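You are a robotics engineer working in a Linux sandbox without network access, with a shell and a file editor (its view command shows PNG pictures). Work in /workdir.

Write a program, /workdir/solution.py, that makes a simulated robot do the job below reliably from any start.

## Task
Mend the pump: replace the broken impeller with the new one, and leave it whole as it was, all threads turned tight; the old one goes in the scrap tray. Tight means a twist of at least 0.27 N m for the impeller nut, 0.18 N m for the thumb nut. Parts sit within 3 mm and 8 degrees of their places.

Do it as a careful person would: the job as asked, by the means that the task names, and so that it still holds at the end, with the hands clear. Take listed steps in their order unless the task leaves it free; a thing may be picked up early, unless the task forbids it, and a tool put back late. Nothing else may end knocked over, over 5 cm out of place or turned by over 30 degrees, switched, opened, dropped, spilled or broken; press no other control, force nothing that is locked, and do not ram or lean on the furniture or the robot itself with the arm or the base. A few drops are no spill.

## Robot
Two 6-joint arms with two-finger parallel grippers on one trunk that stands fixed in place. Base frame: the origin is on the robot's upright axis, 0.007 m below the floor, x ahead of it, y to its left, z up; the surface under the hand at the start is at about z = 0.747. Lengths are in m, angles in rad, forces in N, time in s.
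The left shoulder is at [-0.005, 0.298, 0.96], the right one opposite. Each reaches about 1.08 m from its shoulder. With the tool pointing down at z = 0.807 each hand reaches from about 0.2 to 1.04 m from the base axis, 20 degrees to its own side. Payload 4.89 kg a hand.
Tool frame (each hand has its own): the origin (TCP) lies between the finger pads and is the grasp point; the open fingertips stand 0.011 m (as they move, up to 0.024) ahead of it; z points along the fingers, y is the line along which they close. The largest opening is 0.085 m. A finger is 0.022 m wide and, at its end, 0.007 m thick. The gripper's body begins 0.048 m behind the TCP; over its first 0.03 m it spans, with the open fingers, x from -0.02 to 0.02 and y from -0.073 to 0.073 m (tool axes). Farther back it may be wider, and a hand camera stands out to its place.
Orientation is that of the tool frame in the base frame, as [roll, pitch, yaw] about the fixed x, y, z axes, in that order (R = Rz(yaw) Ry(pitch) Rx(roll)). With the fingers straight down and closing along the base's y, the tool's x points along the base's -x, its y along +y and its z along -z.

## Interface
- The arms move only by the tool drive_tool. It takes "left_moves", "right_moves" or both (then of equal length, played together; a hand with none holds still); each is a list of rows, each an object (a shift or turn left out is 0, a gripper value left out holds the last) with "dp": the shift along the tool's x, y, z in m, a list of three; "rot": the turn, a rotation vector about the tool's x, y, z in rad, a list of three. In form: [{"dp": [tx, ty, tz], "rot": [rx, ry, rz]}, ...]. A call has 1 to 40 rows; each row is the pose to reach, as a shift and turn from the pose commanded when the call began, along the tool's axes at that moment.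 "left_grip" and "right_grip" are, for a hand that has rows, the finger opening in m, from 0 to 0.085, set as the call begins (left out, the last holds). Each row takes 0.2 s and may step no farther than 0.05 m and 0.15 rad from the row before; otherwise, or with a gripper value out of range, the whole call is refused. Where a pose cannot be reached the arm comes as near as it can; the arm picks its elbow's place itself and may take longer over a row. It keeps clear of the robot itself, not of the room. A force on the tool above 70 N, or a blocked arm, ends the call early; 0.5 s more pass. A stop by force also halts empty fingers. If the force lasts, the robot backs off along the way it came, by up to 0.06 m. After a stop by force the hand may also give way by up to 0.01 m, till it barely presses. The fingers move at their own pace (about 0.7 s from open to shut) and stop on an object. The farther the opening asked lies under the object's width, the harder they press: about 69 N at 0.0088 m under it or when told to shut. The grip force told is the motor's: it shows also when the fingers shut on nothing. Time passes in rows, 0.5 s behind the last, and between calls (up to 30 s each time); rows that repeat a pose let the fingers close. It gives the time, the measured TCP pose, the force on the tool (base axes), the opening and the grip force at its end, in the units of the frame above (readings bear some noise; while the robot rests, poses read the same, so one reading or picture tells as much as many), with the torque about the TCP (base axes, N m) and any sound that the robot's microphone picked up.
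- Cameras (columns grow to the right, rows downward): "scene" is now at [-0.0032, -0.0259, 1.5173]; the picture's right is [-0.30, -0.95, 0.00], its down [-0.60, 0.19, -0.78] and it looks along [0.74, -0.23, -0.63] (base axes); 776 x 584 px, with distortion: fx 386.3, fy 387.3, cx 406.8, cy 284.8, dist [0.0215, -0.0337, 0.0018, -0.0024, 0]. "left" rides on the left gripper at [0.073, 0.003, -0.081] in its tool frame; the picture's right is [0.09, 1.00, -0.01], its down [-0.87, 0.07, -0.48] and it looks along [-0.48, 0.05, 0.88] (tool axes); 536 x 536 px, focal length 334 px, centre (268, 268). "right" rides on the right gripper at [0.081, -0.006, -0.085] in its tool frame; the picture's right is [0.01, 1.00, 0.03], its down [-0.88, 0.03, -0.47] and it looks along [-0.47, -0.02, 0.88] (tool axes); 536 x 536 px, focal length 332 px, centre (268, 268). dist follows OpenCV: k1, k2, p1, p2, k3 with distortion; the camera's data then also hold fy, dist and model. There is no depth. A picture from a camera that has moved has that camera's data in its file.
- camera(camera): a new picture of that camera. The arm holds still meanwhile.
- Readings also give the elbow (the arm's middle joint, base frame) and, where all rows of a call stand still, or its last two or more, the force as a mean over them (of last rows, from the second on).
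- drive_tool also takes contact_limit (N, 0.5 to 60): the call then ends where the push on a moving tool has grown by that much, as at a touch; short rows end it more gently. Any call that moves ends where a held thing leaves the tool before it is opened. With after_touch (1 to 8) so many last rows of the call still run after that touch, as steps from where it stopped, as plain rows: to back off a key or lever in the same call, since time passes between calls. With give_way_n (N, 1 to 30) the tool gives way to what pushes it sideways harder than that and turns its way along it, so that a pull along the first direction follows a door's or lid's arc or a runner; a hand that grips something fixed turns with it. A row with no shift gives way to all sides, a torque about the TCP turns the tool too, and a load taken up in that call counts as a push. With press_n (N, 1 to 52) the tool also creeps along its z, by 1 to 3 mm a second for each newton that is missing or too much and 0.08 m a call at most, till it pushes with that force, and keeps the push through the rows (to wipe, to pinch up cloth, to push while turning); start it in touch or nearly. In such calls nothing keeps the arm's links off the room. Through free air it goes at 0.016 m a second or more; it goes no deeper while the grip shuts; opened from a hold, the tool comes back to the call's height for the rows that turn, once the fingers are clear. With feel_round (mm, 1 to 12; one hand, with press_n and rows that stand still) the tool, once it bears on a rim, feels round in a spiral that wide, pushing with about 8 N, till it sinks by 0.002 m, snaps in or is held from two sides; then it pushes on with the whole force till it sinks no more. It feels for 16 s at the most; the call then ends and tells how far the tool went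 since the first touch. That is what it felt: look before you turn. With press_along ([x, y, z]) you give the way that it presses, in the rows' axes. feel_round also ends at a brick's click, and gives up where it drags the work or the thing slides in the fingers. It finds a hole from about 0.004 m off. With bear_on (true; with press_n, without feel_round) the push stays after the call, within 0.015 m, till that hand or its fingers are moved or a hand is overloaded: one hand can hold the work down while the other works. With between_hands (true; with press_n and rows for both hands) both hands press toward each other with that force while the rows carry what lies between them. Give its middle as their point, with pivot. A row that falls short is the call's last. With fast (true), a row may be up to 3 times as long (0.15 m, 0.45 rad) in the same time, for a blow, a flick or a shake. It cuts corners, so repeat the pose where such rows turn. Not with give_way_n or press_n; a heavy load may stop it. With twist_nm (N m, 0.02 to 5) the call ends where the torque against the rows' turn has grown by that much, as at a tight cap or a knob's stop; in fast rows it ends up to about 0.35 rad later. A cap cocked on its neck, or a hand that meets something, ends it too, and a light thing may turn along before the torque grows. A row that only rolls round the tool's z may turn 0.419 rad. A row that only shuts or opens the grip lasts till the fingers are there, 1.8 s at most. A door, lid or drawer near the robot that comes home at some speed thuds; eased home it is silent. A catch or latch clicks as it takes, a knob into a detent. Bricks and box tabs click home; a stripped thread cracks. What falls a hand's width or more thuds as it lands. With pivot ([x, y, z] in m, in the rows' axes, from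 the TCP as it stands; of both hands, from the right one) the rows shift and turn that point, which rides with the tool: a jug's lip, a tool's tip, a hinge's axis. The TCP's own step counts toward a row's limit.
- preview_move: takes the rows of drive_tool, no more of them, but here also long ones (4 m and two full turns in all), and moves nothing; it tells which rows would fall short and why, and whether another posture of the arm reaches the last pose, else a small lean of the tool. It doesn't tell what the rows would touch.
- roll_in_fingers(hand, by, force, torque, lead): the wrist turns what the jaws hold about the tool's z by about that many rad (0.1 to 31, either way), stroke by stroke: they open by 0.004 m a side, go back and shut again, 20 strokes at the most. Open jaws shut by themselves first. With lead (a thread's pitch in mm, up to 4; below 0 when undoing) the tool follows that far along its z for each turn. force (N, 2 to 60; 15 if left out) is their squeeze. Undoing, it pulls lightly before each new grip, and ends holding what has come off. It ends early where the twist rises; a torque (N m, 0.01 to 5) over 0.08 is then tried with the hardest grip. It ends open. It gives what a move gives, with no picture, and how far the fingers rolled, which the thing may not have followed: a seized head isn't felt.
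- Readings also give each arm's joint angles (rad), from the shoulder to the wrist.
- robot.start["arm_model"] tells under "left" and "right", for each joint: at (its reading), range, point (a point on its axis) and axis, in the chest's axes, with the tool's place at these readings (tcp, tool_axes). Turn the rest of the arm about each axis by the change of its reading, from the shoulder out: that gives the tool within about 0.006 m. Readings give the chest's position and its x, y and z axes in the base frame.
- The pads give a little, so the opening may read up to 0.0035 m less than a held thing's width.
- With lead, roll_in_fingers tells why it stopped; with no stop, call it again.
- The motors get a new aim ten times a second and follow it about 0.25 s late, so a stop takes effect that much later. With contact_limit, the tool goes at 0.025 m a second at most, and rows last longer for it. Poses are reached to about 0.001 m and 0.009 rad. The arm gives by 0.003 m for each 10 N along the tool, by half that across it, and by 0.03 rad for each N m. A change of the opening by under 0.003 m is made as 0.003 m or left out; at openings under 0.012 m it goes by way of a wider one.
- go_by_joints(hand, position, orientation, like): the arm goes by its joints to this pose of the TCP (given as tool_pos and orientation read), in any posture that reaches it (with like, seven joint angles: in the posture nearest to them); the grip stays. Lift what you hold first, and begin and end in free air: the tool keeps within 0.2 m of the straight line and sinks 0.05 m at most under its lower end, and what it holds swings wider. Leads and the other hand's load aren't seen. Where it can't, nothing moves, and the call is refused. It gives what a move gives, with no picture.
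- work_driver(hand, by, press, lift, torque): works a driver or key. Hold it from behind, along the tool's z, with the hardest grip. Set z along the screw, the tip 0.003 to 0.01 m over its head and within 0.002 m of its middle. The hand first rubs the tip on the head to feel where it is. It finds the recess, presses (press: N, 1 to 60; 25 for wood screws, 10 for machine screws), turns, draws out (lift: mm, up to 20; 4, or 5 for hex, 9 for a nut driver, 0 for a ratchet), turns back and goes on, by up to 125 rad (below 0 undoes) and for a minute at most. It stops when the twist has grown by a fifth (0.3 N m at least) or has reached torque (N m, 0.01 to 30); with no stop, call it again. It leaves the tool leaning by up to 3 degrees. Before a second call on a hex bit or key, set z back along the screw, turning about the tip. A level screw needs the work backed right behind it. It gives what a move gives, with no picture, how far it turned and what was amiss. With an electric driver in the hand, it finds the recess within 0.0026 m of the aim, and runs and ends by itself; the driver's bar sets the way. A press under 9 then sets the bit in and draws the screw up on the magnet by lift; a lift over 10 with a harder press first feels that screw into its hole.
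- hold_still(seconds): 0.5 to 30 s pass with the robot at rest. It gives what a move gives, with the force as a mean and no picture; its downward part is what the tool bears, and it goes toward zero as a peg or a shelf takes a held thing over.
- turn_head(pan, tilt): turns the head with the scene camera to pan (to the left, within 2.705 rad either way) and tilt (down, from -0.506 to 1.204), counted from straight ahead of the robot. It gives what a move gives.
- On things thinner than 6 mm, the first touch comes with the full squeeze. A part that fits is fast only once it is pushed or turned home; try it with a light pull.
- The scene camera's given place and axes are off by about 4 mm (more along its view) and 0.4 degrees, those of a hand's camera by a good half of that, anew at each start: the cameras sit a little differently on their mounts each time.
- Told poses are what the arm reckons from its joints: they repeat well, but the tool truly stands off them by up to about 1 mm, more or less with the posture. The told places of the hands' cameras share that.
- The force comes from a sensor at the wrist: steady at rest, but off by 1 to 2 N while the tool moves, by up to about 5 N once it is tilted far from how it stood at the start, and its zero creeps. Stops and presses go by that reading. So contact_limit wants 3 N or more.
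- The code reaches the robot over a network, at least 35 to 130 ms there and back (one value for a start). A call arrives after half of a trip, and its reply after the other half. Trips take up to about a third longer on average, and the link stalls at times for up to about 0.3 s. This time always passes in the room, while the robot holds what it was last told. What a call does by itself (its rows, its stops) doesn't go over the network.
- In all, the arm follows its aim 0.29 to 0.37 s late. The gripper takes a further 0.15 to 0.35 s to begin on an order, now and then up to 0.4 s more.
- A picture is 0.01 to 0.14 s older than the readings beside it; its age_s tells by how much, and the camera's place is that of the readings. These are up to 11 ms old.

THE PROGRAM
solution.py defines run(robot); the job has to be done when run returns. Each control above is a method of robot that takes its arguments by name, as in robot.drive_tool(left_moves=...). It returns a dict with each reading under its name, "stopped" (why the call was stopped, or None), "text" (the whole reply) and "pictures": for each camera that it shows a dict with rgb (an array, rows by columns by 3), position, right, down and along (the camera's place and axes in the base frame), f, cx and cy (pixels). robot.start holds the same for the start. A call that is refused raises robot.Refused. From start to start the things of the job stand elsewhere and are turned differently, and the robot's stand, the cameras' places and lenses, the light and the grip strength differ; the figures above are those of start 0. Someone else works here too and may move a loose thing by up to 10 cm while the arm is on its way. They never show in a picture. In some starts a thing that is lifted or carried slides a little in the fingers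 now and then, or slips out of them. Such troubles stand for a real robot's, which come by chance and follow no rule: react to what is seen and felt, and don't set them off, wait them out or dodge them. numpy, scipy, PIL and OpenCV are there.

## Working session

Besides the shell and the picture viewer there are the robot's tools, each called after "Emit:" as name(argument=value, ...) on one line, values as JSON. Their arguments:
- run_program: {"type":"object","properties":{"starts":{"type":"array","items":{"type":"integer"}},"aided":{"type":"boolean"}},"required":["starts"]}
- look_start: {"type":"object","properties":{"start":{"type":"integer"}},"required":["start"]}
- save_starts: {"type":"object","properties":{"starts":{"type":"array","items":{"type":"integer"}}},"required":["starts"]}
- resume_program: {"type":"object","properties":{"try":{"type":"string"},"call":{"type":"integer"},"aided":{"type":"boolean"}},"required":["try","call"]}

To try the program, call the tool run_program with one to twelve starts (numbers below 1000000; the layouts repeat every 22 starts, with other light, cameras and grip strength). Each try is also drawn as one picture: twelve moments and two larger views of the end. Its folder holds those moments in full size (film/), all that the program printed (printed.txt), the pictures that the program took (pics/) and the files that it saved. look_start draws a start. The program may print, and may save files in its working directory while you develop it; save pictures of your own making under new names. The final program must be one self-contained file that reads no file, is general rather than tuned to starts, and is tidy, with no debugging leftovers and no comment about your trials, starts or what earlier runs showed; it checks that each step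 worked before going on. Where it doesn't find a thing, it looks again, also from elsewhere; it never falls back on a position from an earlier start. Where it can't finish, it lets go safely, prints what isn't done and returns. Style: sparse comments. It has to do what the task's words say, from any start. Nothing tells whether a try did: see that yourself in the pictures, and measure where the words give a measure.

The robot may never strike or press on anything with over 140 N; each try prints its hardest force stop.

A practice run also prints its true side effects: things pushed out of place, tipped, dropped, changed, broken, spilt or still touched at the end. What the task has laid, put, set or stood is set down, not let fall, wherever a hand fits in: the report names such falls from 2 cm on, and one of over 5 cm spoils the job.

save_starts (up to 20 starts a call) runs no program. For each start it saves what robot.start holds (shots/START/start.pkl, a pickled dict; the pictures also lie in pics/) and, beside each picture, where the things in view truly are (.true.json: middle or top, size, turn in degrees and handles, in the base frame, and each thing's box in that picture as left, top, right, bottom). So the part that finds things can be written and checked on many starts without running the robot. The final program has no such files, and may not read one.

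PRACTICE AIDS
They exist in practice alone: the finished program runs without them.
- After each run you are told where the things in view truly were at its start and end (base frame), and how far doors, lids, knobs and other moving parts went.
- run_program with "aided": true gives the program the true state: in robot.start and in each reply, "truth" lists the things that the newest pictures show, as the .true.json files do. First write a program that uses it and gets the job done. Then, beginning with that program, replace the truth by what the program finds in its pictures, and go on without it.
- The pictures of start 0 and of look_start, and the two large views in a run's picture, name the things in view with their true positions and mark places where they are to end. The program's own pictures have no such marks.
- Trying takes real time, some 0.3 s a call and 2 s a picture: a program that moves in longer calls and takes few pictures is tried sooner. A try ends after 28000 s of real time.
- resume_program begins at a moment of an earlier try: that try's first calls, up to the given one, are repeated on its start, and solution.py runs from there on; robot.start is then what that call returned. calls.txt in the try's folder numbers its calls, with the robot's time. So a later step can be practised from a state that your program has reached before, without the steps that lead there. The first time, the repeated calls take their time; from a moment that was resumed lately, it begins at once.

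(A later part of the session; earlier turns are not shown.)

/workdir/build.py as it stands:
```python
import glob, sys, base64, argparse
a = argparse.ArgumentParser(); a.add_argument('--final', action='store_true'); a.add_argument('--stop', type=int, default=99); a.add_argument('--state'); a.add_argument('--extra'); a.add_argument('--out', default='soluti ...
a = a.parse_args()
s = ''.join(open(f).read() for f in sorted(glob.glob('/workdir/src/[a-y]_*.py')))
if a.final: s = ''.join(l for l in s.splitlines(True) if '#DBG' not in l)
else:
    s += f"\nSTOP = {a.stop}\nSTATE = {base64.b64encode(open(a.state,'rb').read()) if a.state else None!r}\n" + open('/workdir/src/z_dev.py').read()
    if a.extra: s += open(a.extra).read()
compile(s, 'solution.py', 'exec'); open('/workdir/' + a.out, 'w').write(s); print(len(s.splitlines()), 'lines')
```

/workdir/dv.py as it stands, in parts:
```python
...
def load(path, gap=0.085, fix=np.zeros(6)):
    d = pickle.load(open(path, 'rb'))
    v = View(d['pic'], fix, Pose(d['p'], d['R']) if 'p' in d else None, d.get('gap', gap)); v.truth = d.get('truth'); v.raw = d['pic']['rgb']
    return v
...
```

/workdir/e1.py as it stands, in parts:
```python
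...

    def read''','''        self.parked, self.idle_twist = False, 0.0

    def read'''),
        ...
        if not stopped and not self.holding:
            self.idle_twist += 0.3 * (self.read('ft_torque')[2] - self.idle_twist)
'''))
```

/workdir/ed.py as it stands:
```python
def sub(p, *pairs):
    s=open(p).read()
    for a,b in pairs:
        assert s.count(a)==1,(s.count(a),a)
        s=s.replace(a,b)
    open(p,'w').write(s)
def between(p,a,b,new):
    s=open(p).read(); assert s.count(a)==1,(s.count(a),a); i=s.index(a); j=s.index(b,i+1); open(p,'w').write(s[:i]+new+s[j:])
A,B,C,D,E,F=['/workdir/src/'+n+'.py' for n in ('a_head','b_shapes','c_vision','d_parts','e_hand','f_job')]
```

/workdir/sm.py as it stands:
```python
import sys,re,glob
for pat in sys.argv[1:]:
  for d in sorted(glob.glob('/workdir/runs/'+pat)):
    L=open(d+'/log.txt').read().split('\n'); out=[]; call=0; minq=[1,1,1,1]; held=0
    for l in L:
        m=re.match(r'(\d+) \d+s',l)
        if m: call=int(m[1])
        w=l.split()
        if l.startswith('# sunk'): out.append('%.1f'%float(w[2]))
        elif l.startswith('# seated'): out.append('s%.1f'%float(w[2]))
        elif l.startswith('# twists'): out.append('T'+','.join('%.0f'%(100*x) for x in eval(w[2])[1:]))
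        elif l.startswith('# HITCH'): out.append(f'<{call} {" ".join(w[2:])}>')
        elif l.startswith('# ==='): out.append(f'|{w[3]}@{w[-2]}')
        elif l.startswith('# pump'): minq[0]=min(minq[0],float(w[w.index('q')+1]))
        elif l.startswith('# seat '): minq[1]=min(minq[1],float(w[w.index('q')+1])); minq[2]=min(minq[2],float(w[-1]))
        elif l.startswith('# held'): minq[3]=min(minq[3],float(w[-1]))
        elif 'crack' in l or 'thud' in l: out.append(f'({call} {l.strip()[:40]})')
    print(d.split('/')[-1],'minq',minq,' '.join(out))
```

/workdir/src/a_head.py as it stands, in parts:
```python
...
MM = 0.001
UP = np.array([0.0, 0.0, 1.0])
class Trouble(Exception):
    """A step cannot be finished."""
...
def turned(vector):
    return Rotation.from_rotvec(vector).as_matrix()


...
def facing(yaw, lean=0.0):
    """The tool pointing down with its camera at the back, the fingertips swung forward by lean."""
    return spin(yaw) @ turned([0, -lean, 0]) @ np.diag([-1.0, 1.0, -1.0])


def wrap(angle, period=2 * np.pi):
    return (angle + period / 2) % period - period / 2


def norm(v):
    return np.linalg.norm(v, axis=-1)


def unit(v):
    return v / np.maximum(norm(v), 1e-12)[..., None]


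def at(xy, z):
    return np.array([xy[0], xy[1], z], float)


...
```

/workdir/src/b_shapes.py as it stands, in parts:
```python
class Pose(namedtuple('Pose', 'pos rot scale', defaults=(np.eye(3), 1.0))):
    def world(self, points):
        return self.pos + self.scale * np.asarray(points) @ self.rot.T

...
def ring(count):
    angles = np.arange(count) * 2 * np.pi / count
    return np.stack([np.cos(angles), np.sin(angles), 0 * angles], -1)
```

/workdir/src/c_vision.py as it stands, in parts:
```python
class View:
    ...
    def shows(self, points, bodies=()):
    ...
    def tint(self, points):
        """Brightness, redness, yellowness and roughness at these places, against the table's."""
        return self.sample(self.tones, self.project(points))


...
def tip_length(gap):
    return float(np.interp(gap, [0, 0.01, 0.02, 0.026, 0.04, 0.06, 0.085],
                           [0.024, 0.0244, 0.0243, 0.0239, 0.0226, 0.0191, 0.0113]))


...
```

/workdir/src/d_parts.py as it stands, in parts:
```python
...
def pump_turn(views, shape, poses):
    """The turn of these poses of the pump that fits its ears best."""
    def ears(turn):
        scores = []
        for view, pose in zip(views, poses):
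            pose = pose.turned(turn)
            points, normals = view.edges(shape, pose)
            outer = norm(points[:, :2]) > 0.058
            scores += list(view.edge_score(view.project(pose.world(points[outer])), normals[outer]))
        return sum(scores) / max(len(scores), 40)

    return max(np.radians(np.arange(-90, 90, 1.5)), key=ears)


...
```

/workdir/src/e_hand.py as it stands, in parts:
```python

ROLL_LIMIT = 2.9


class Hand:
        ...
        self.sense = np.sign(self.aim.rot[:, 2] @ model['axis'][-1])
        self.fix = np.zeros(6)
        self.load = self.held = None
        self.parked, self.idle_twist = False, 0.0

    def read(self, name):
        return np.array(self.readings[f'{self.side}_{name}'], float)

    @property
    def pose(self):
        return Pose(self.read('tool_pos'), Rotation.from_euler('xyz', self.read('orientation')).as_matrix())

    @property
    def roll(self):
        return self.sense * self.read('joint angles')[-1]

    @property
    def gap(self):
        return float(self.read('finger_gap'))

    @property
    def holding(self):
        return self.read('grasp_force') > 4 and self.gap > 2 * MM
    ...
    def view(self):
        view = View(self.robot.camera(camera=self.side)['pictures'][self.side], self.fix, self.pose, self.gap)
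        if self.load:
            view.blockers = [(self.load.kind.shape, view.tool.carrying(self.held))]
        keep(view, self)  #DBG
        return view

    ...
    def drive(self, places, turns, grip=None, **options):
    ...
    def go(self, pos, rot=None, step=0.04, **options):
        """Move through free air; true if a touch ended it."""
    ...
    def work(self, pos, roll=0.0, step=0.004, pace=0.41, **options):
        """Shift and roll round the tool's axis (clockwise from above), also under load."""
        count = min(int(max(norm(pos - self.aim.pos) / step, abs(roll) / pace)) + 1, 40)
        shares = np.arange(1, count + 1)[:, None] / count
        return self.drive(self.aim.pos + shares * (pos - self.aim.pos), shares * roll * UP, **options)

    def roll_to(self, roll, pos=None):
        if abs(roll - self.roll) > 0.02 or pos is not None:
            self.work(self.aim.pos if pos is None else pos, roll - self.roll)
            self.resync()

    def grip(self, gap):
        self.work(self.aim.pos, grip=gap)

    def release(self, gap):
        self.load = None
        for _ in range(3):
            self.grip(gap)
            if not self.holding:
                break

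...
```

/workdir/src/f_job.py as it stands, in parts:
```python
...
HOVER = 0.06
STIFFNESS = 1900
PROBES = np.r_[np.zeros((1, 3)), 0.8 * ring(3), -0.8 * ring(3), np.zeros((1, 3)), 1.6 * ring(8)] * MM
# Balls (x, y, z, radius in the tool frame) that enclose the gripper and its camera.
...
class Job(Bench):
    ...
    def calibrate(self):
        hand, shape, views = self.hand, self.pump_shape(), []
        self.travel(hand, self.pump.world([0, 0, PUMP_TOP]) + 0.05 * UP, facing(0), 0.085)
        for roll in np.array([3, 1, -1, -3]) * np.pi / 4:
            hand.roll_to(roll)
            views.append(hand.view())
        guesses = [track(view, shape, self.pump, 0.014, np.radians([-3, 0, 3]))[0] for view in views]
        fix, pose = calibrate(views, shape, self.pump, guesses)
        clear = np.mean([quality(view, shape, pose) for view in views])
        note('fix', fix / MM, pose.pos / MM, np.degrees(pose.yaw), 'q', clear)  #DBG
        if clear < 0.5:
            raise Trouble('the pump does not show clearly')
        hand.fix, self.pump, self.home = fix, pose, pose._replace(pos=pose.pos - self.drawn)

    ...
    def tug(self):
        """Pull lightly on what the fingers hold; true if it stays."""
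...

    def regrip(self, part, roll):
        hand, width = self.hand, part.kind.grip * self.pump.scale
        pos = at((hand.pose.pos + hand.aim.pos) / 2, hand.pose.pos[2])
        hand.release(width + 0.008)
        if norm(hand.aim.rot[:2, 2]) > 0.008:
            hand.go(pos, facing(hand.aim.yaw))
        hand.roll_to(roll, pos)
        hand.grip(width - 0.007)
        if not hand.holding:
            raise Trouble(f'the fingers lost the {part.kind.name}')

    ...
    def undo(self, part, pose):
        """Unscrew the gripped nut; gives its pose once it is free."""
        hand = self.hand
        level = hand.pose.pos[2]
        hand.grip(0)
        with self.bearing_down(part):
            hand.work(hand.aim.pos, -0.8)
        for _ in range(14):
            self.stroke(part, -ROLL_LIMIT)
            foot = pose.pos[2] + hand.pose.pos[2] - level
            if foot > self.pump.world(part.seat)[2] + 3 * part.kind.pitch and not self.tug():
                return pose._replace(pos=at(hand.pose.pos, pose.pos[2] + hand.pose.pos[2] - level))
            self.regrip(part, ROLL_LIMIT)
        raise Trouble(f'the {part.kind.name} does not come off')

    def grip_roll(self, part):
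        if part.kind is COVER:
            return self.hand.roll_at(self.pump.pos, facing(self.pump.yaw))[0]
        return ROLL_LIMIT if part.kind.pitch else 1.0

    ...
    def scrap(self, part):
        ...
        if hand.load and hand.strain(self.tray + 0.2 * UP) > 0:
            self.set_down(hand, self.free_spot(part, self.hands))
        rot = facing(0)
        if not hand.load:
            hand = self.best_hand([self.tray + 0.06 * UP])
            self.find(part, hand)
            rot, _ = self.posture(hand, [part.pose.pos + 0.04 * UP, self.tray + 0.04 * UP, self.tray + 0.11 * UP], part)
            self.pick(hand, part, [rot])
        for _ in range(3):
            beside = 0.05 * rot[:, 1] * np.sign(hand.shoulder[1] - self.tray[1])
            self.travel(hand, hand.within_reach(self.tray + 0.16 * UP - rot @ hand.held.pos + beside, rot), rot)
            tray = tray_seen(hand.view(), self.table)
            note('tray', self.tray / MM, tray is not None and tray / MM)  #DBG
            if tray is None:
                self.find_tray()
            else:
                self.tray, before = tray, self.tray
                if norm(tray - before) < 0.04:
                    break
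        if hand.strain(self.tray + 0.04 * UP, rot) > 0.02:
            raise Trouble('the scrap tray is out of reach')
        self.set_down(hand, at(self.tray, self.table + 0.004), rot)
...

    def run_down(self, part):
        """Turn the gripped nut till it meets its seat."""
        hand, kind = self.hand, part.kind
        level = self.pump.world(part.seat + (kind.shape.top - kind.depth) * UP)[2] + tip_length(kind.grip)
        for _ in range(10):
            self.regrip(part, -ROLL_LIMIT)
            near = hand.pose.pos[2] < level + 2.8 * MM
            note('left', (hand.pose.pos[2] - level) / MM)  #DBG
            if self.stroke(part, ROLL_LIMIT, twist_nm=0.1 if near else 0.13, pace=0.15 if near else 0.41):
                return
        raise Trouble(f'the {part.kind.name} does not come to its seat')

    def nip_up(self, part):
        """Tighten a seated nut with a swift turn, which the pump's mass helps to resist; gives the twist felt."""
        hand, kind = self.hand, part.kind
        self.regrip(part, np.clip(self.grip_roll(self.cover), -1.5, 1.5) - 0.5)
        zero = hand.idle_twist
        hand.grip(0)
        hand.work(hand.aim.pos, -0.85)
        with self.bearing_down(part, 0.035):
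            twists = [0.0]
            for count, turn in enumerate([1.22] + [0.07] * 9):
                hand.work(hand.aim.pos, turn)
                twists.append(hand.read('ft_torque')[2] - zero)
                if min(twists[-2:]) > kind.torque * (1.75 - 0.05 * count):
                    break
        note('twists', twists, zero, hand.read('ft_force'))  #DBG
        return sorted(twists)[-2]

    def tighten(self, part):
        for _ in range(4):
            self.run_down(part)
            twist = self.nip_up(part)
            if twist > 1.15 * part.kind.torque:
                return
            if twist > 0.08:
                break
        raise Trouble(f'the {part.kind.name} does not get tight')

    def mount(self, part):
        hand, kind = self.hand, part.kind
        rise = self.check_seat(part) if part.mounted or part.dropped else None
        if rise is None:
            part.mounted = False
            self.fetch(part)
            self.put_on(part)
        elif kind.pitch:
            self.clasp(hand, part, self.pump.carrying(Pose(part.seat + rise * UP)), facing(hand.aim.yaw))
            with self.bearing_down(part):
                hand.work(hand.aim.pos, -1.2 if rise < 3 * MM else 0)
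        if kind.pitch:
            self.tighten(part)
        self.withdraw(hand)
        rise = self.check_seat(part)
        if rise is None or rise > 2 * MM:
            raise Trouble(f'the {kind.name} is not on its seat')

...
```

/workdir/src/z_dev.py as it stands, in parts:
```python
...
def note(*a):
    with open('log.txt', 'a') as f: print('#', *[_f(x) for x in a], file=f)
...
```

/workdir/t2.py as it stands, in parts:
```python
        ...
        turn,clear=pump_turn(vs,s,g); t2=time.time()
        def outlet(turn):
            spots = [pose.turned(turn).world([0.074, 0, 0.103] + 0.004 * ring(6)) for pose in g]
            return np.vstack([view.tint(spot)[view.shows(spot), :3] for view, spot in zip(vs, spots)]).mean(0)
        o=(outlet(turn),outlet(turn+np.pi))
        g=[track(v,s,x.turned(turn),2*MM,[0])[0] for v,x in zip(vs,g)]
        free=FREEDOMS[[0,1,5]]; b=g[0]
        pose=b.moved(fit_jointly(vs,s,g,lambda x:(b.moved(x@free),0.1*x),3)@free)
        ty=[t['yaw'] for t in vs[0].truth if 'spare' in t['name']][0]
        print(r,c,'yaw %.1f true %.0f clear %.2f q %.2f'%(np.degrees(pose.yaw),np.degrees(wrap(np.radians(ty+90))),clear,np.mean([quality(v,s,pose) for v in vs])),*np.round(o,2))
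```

```bash
cd /workdir && cat > e2.py <<'E'
from ed import *
sub(D,('''    """The turn of these poses of the pump that fits its ears best."""''','''    """The turn of these poses of the pump that fits its ears and its blue outlet best."""'''),
('''    return max(np.radians(np.arange(-90, 90, 1.5)), key=ears)
''','''    def outlet(turn):
        spots = [pose.turned(turn).world([0.074, 0, 0.103] + 0.004 * ring(6)) for pose in poses]
        blue = [-tint[1] - tint[2] for view, spot in zip(views, spots) for tint in view.tint(spot)[view.shows(spot)]]
        return sum(np.maximum(blue, 0)) / max(len(blue), 3)

    best = max(np.radians(np.arange(-90, 90, 1.5)), key=ears)
    return best + np.pi * (outlet(best + np.pi) > outlet(best) + 0.11)
'''))
sub(E,("self.parked, self.idle_twist = False, 0.0","self.parked, self.idle = False, np.zeros(6)"),
("self.idle_twist += 0.3 * (self.read('ft_torque')[2] - self.idle_twist)","self.idle = self.idle + 0.3 * self.wrench"),
('''    @property
    def holding''','''    @property
    def wrench(self):
        """Force and torque on the tool, less what the sensor reads with empty fingers."""
        return np.r_[self.read('ft_force'), self.read('ft_torque')] - self.idle

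    @property
    def holding'''))
between(F,'    def regrip(','    def grip_roll(','''    def seat_level(self, part):
        """The tool's height when it grips a part on its seat."""
        return self.pump.world(part.seat + (part.kind.shape.top - part.kind.depth) * UP)[2] + tip_length(part.kind.grip)

    def regrip(self, part, roll):
        hand, width = self.hand, part.kind.grip * self.pump.scale
        pos = at((hand.pose.pos + hand.aim.pos) / 2, max(hand.pose.pos[2], self.seat_level(part)))
        hand.release(width + 0.008)
        if norm(hand.aim.rot[:2, 2]) > 0.008:
            hand.go(pos, facing(hand.aim.yaw))
        hand.roll_to(roll, pos)
        hand.grip(width - 0.007)
        if not hand.holding:
            raise Trouble(f'the fingers lost the {part.kind.name}')
        return hand.gap

    def stroke(self, part, roll, **options):
        hand = self.hand
        turn = roll - hand.roll
        return hand.work(at(hand.aim.pos, hand.pose.pos[2] - part.kind.pitch * turn / (2 * np.pi)), turn, **options)

    @contextmanager
    def bearing_down(self, part, share=1.0, lean=0.0):
        """Hold the pump on the table through the gripped nut, leaning toward the pump's middle."""
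        hand = self.hand
        tilt = lean * np.cross(unit(self.pump.rot @ at(part.seat, 0)), UP)

        def shift(turn, by):
            lever = 0.019 * hand.aim.rot[:, 2]
            hand.drive([hand.aim.pos + lever - turned(turn) @ lever + by], [turn @ hand.aim.rot])

        hand.grip(0)
        inward = unit(at(hand.shoulder - hand.aim.pos, 0))
        shift(tilt, share * part.kind.press / STIFFNESS * (0.08 * inward - UP))
        note('bear', hand.wrench)  #DBG
        if norm(hand.wrench[:2]) > 1:
            hand.twist(0)
            note('bear', hand.wrench)  #DBG
        yield
        shift(-tilt, hand.pose.pos - hand.aim.pos)

    def undo(self, part, pose):
        """Unscrew the gripped nut; gives its pose once it is free."""
        hand = self.hand
        level = hand.pose.pos[2]
        with self.bearing_down(part, 0.5):
            hand.twist(-0.8)
        if hand.pose.pos[2] < level - 0.6 * MM:
            self.regrip(part, ROLL_LIMIT)
        for _ in range(14):
            self.stroke(part, -ROLL_LIMIT)
            foot = pose.pos[2] + hand.pose.pos[2] - level
            if foot > self.pump.world(part.seat)[2] + 3 * part.kind.pitch and not self.tug():
                return pose._replace(pos=at(hand.pose.pos, pose.pos[2] + hand.pose.pos[2] - level))
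            self.regrip(part, ROLL_LIMIT)
        raise Trouble(f'the {part.kind.name} does not come off')

''')
between(F,'    def run_down(','    def mount(','''    def run_down(self, part):
        """Turn the gripped nut till it meets its seat."""
        hand = self.hand
        for _ in range(10):
            self.regrip(part, -ROLL_LIMIT)
            left = hand.pose.pos[2] - self.seat_level(part)
            note('left', left / MM)  #DBG
            if left > 2.5 * MM:
                seated = self.stroke(part, ROLL_LIMIT, twist_nm=0.13)
            else:
                with self.bearing_down(part, 0.45):
                    seated = hand.work(hand.aim.pos, ROLL_LIMIT - hand.roll, twist_nm=0.1, pace=0.15)
            if seated:
                return
        raise Trouble(f'the {part.kind.name} does not come to its seat')

    def nip_up(self, part):
        """Tighten a seated nut with a swift turn, which the pump's mass helps to resist; gives the twist felt."""
        hand, kind = self.hand, part.kind
        rolls = wrap(self.grip_roll(self.cover), np.pi) - np.array([0.76, 0.5, 0.24])
        gaps = np.array([self.regrip(part, roll) for roll in rolls])
        # The narrowest grip lies on the nut's flats, where the pads slip least.
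        self.regrip(part, rolls[1] + np.angle(-gaps @ np.exp(2j * np.pi * np.arange(-1, 2) / 3)) / 8)
        note('flats', gaps / MM, hand.gap / MM)  #DBG
        hand.work(hand.aim.pos, -0.85)
        with self.bearing_down(part, lean=0.035):
            twists = [0.0]
            for count, turn in enumerate([1.22] + [0.07] * 9):
                twists.append(hand.twist(turn))
                if min(twists[-2:]) > kind.torque * (1.75 - 0.05 * count):
                    break
            note('twists', twists, hand.idle[5], hand.wrench)  #DBG
        return sorted(twists)[-2]

    def tighten(self, part):
        for _ in range(3):
            self.run_down(part)
            if self.nip_up(part) > 1.25 * part.kind.torque:
                return
            self.ease_off(part)
        raise Trouble(f'the {part.kind.name} does not get tight')

    def ease_off(self, part):
        with self.bearing_down(part, lean=0.035):
            self.hand.twist(-1.22)

''')
sub(F,('''            with self.bearing_down(part):
                hand.work(hand.aim.pos, -1.2 if rise < 3 * MM else 0)
''','''            if rise < 3 * MM:
                self.ease_off(part)
'''),
('''        for _ in range(3):
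            self.run_down(part)
            if self.nip_up(part) > 1.25 * part.kind.torque:
                return
            self.ease_off(part)
''','''        for attempt, margin in enumerate((1.3, 1.2, 1.1)):
            if attempt:
                self.ease_off(part)
            self.run_down(part)
            if self.nip_up(part) > margin * part.kind.torque:
                return
'''),
('''        hand.fix, self.pump, self.home =''','''        if abs(pump_turn(views, shape, [pose] * 4)) > np.pi / 2:
            pose = pose.turned(np.pi)
        hand.fix, self.pump, self.home ='''))
sub(E,('''    def roll_to(''','''    def twist(self, roll):
        """Roll under load, yielding to the sideways push; gives the twist felt."""
        self.work(self.aim.pos + at(np.clip(self.wrench[:2] / SIDE_STIFFNESS, -MM, MM), 0), roll)
        return self.wrench[5]

    def roll_to('''),('ROLL_LIMIT = 2.9\n','ROLL_LIMIT = 2.9\nSTIFFNESS, SIDE_STIFFNESS = 1900, 6000\n'))
sub(F,('STIFFNESS = 1900\n',''))
E
python3 e2.py && python3 - <<'E'
import pickle
print([ (n,pickle.load(open(f'/workdir/runs/020_start2/state{n}.pkl','rb'))['call']) for n in (9,11)])
E
python3 build.py --state runs/020_start2/state9.pkl
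```

```text
[(9, 361), (11, 570)]
1385 lines
```

Emit:
resume_program(try="020_start2", call=361, aided=true)

```text
start 2: the program ran to its end; ended at 1220 s after 396 calls; force stops 0; side effects: none; picture: runs/021_start2/film.png
truly, at the start (base frame, m): spare sump pump middle [0.743, 0.101, 0.809], turned -86.0 degrees; new impeller middle [0.79, -0.145, 0.742], turned 96.0 degrees; intake cover middle [0.733, 0.1, 0.867], turned -86.0 degrees; thumb nut middle [0.729, 0.161, 0.875], turned -86.0 degrees; thumb nut middle [0.737, 0.04, 0.875], turned -86.0 degrees; scrap top [0.773, 0.405, 0.735], turned -108.0 degrees
truly, at the end (base frame, m): spare sump pump middle [0.744, 0.102, 0.809], turned -87.0 degrees; intake cover middle [0.734, 0.1, 0.867], turned -87.0 degrees; impeller nut middle [0.734, 0.101, 0.881], turned 0.0 degrees; thumb nut middle [0.731, 0.162, 0.875], turned -60.0 degrees; thumb nut middle [0.738, 0.04, 0.875], turned -38.0 degrees; broken impeller middle [0.775, 0.405, 0.746], turned -12.0 degrees; scrap top [0.773, 0.405, 0.735], turned -108.0 degrees
Hitch: the fingers missed the thumb nut.
The pump is mended.
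```

```bash
cd /workdir && python3 sm.py '021_*'; grep '^# \(bear\|flats\|twists\|pump\)' runs/021_start2/log.txt | head -40; wc -l src/*.py; ls runs | tail -12
```

```text
021_start2 minq [0.477, 0.804, 0.948, 0.759] 5.1 T38,41,42,49,51 |10@456 10.8 s0.1 |11@482 0.0 0.4 3.3 T30,26,20,26,20,26,28 |12@586 <596 the fingers missed the thumb nut> 1.6 -0.1 0.5 -0.4 3.6 T26,19,24,25,19,23,26,29 |13@721 |14@755
# pump [732.0,101.1,731.0] 6.36 moved [0.229,0.046,0.000] q 0.831 [[0.107,0.237],[-0.083,-0.312]]
# bear [-2.89,-1.32,15.4,0.010,0.049,0.005]
# bear [0.406,-1.22,14.9,-0.020,-0.011,-0.015]
# bear [-2.39,-1.23,14.7,0.014,0.044,0.033]
# bear [0.607,-1.13,14.8,-0.016,0.044,0.033]
# bear [-1.28,-1.33,13.3,0.041,0.208,-0.043]
# bear [-2.18,1.27,13.6,-0.019,0.218,-0.053]
# flats [22.7,24.3,24.3] 22.7
# bear [-3.66,0.965,32.6,-0.012,0.158,-0.030]
# bear [-3.66,0.865,32.9,-0.022,0.158,-0.030]
# twists [0.000,0.380,0.410,0.420,0.490,0.510] -0.020 [0.244,-0.335,31.1,0.098,0.168,0.510]
# pump [733.4,101.6,731.0] -3.96 moved [1.35,0.500,0.000] q 0.887 [[-0.004,0.129],[-0.000,-0.153]]
# pump [733.8,101.5,731.0] -3.71 moved [0.422,-0.135,0.000] q 0.881 [[-0.339,-0.360],[0.163,0.270]]
# pump [733.6,100.9,731.0] -3.84 moved [-0.244,-0.545,0.000] q 0.798 [[-0.025,-0.036],[0.004,-0.000]]
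# pump [733.5,100.7,731.0] -3.80 moved [-0.060,-0.275,0.000] q 0.765 [[-0.110,0.232],[0.013,-0.127]]
# bear [-1.39,1.16,9.59,-0.044,0.221,0.033]
# bear [-1.49,0.559,9.39,0.026,0.141,0.013]
# bear [-2.37,0.644,9.62,0.020,0.086,-0.012]
# bear [-2.67,0.844,9.72,-0.070,0.056,-0.012]
# flats [25.6,24.0,25.3] 24.0
# bear [-3.89,0.363,19.1,-0.142,0.194,-0.015]
# bear [-0.285,-0.437,19.0,-0.172,0.184,-0.035]
# twists [0.000,0.295,0.255,0.195,0.255,0.205,0.265,0.275] -0.005 [2.41,-0.937,17.8,-0.432,-0.026,0.275]
# pump [719.1,105.1,731.0] -21.0 moved [-14.4,4.44,0.000] q 0.764 [[-0.201,-0.023],[0.218,0.035]]
# pump [719.6,105.8,731.0] -21.0 moved [0.538,0.710,0.000] q 0.749 [[0.174,0.188],[-0.076,-0.289]]
# bear [1.56,-2.02,9.34,0.060,0.041,0.006]
# bear [-2.24,0.683,9.64,0.150,-0.039,-0.014]
# bear [-2.55,1.07,9.58,0.064,0.051,0.003]
# bear [1.05,-1.53,8.58,0.064,0.001,0.003]
# bear [-2.00,1.27,9.31,-0.063,0.091,-0.014]
# bear [-1.50,-1.33,9.81,-0.113,0.101,-0.004]
# flats [25.3,25.3,24.0] 23.7
# bear [-3.18,-1.60,22.1,0.328,0.216,-0.022]
# bear [-0.983,-1.60,22.1,0.258,0.296,-0.022]
# twists [0.000,0.258,0.188,0.238,0.248,0.188,0.228,0.258,0.288] 0.002 [-1.68,1.80,19.4,0.078,-0.264,0.288]
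# pump [735.1,93.7,731.0] -21.3 moved [15.5,-12.2,0.000] q 0.477 [[-18.1,12.0],[0.231,-0.385]]
# pump [735.6,93.8,731.0] -41.8 moved [0.754,-0.067,0.000] q 0.774 [[0.038,0.283],[-0.203,-0.317]]
   62 src/a_head.py
   79 src/b_shapes.py
  179 src/c_vision.py
  139 src/d_parts.py
  165 src/e_hand.py
  701 src/f_job.py
   57 src/z_dev.py
 1382 total
019_start2
019_start21
019_start25
019_start26
019_start27
019_start28
019_start29
020_start0
020_start2
020_start21
020_start25
021_start2
```

```bash
cd /workdir && cat src/a_head.py src/e_hand.py
```

```text
"""Replace the impeller of a sump pump: strip it, swap the impeller, rebuild it and tighten it."""
from collections import namedtuple
from contextlib import contextmanager
from itertools import combinations

import cv2
import numpy as np
from scipy.optimize import least_squares
from scipy.spatial.transform import Rotation

MM = 0.001
UP = np.array([0.0, 0.0, 1.0])


class Trouble(Exception):
    """A step cannot be finished."""


def spin(yaw):
    c, s = np.cos(yaw), np.sin(yaw)
    return np.array([[c, -s, 0.0], [s, c, 0.0], [0.0, 0.0, 1.0]])


def turned(vector):
    return Rotation.from_rotvec(vector).as_matrix()


def rotvec(rot):
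    return Rotation.from_matrix(rot).as_rotvec()


def facing(yaw, lean=0.0):
    """The tool pointing down with its camera at the back, the fingertips swung forward by lean."""
    return spin(yaw) @ turned([0, -lean, 0]) @ np.diag([-1.0, 1.0, -1.0])


def wrap(angle, period=2 * np.pi):
    return (angle + period / 2) % period - period / 2


def norm(v):
    return np.linalg.norm(v, axis=-1)


def unit(v):
    return v / np.maximum(norm(v), 1e-12)[..., None]


def at(xy, z):
    return np.array([xy[0], xy[1], z], float)


def heading(v):
    return float(np.arctan2(v[1], v[0]))


def grid(reach, step):
    line = np.arange(-round(reach / step), round(reach / step) + 1) * step
    x, y = np.meshgrid(line, line)
    return np.stack([x, y, 0 * x], -1)




ROLL_LIMIT = 2.9
STIFFNESS, SIDE_STIFFNESS = 1900, 6000


class Hand:
    """One arm. Rows count from the commanded pose, which is kept here as aim."""

    def __init__(self, robot, side, readings):
        self.robot, self.side, self.readings = robot, side, readings
        model = readings['arm_model'][side]
        self.shoulder = np.add(readings['chest position'], model['point'][0])
        self.aim = self.pose
        self.sense = np.sign(self.aim.rot[:, 2] @ model['axis'][-1])
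        self.fix = np.zeros(6)
        self.load = self.held = None
        self.parked, self.idle = False, np.zeros(6)

    def read(self, name):
        return np.array(self.readings[f'{self.side}_{name}'], float)

    @property
    def pose(self):
        return Pose(self.read('tool_pos'), Rotation.from_euler('xyz', self.read('orientation')).as_matrix())

    @property
    def roll(self):
        return self.sense * self.read('joint angles')[-1]

    @property
    def gap(self):
        return float(self.read('finger_gap'))

    @property
    def wrench(self):
        """Force and torque on the tool, less what the sensor reads with empty fingers."""
        return np.r_[self.read('ft_force'), self.read('ft_torque')] - self.idle

    @property
    def holding(self):
        return self.read('grasp_force') > 4 and self.gap > 2 * MM

    def strain(self, pos, rot=facing(0)):
        """How far a pose lies beyond the arm's easy reach."""
        return norm(pos - 0.24 * rot[:, 2] - self.shoulder) - 0.89

    def within_reach(self, pos, rot):
        return pos - 1.1 * max(self.strain(pos, rot) - 0.012, 0) * unit(at(pos - self.shoulder, 0))

    def roll_at(self, pos, rot):
        swing = heading(pos - self.shoulder) - heading(self.aim.pos - self.shoulder)
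        return wrap(self.roll + swing - Pose(pos, rot).yaw + self.aim.yaw), swing

    def view(self):
        view = View(self.robot.camera(camera=self.side)['pictures'][self.side], self.fix, self.pose, self.gap)
        if self.load:
            view.blockers = [(self.load.kind.shape, view.tool.carrying(self.held))]
        keep(view, self)  #DBG
        return view

    def rest(self):
        self.readings.update(self.robot.hold_still(seconds=0.5))

    def drive(self, places, turns, grip=None, **options):
        options[f'{self.side}_moves'] = [{'dp': self.aim.local(place).tolist(), 'rot': turn.tolist()}
                                         for place, turn in zip(places, turns)]
        if grip is not None:
            options[f'{self.side}_grip'] = float(np.clip(grip, 0, 0.085))
        self.readings.update(self.robot.drive_tool(**options))
        stopped = self.readings['stopped']
        if stopped or 'press_n' in options:
            way = unit(places[-1] - self.aim.pos) if stopped and norm(turns[-1]) < 0.03 else UP
            on_line = self.aim.pos + way * (way @ (self.pose.pos - self.aim.pos))
            self.aim = Pose(on_line if norm(on_line - self.pose.pos) < 2 * MM else self.pose.pos,
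                            self.aim.rot if norm(turns[-1]) < 0.03 else self.pose.rot)
        else:
            self.aim = Pose(places[-1], self.aim.rot @ turned(turns[-1]))
        self.parked = False
        trace(self, options)  #DBG
        if not stopped and not self.holding:
            self.idle = self.idle + 0.3 * self.wrench
        if self.load and (stopped or not self.holding):
            self.check_load()
        return stopped

    def check_load(self):
        if not self.holding or 'left the tool' in self.readings['text']:
            self.rest()
            if not self.holding:
                part, self.load = self.load, None
                part.pose, part.dropped = self.pose.carrying(self.held), True
                raise Trouble(f'the {part.kind.name} slipped out of the fingers')

    def resync(self):
        """In free air the measured pose shows where the commanded one has drifted to."""
        error = np.r_[self.pose.pos - self.aim.pos, rotvec(self.pose.rot @ self.aim.rot.T)]
        self.aim = self.aim.moved(error * (0.5 if norm(error[:3]) < 3 * MM and norm(error[3:]) < 0.03 else 1))

    def go(self, pos, rot=None, step=0.04, **options):
        """Move through free air; true if a touch ended it."""
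        rot = self.aim.rot if rot is None else rot
        for _ in range(6):
            start = self.aim
            roll, swing = self.roll_at(pos, rot)
            turn = self.roll + swing - roll
            tilt = rotvec(start.rot.T @ spin(-turn) @ rot)
            count = int(max(norm(pos - start.pos) / step, (abs(turn) + norm(tilt)) / 0.14)) + 1
            shares = np.arange(1, min(count, 40 if abs(turn) < 2.5 else 20) + 1) / count
            stopped = self.drive([start.pos + t * (pos - start.pos) for t in shares],
                                 [rotvec(start.rot.T @ spin(t * turn) @ start.rot @ turned(t * tilt)) for t in shares],
                                 **options)
            if stopped and 'left the tool' not in stopped:
                if 'contact_limit' in options:
                    return True
                raise Trouble(f'the {self.side} arm was stopped')
            if not stopped and shares[-1] == 1:
                self.resync()
                if norm(self.pose.pos - pos) < 0.012 and norm(rotvec(self.pose.rot.T @ rot)) < 0.1:
                    return False
                break
        raise Trouble(f'the {self.side} arm fell short')

    def settle(self, pos, rot):
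        for _ in range(3):
            if norm((self.pose.pos - pos)[:2]) > 0.35 * MM:
                self.go(pos, rot)

    def work(self, pos, roll=0.0, step=0.004, pace=0.41, **options):
        """Shift and roll round the tool's axis (clockwise from above), also under load."""
        count = min(int(max(norm(pos - self.aim.pos) / step, abs(roll) / pace)) + 1, 40)
        shares = np.arange(1, count + 1)[:, None] / count
        return self.drive(self.aim.pos + shares * (pos - self.aim.pos), shares * roll * UP, **options)

    def twist(self, roll):
        """Roll under load, yielding to the sideways push; gives the twist felt."""
        self.work(self.aim.pos + at(np.clip(self.wrench[:2] / SIDE_STIFFNESS, -MM, MM), 0), roll)
        return self.wrench[5]

    def roll_to(self, roll, pos=None):
        if abs(roll - self.roll) > 0.02 or pos is not None:
            self.work(self.aim.pos if pos is None else pos, roll - self.roll)
            self.resync()

    def grip(self, gap):
        self.work(self.aim.pos, grip=gap)

    def release(self, gap):
        self.load = None
        for _ in range(3):
            self.grip(gap)
            if not self.holding:
                break

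    def lower(self, depth, step=1.2 * MM):
        """Go down gently; true if something was met."""
        return self.go(self.aim.pos - depth * UP, step=step, contact_limit=3)

    def park(self):
        if not self.parked:
            rest = self.shoulder + [0.39, 0.18 * np.sign(self.shoulder[1]), 0.09]
            if self.aim.pos[2] < rest[2] - 0.085:
                self.go(at(self.aim.pos, rest[2] - 0.08))
            self.go(rest, facing(0))
            self.parked = True
```

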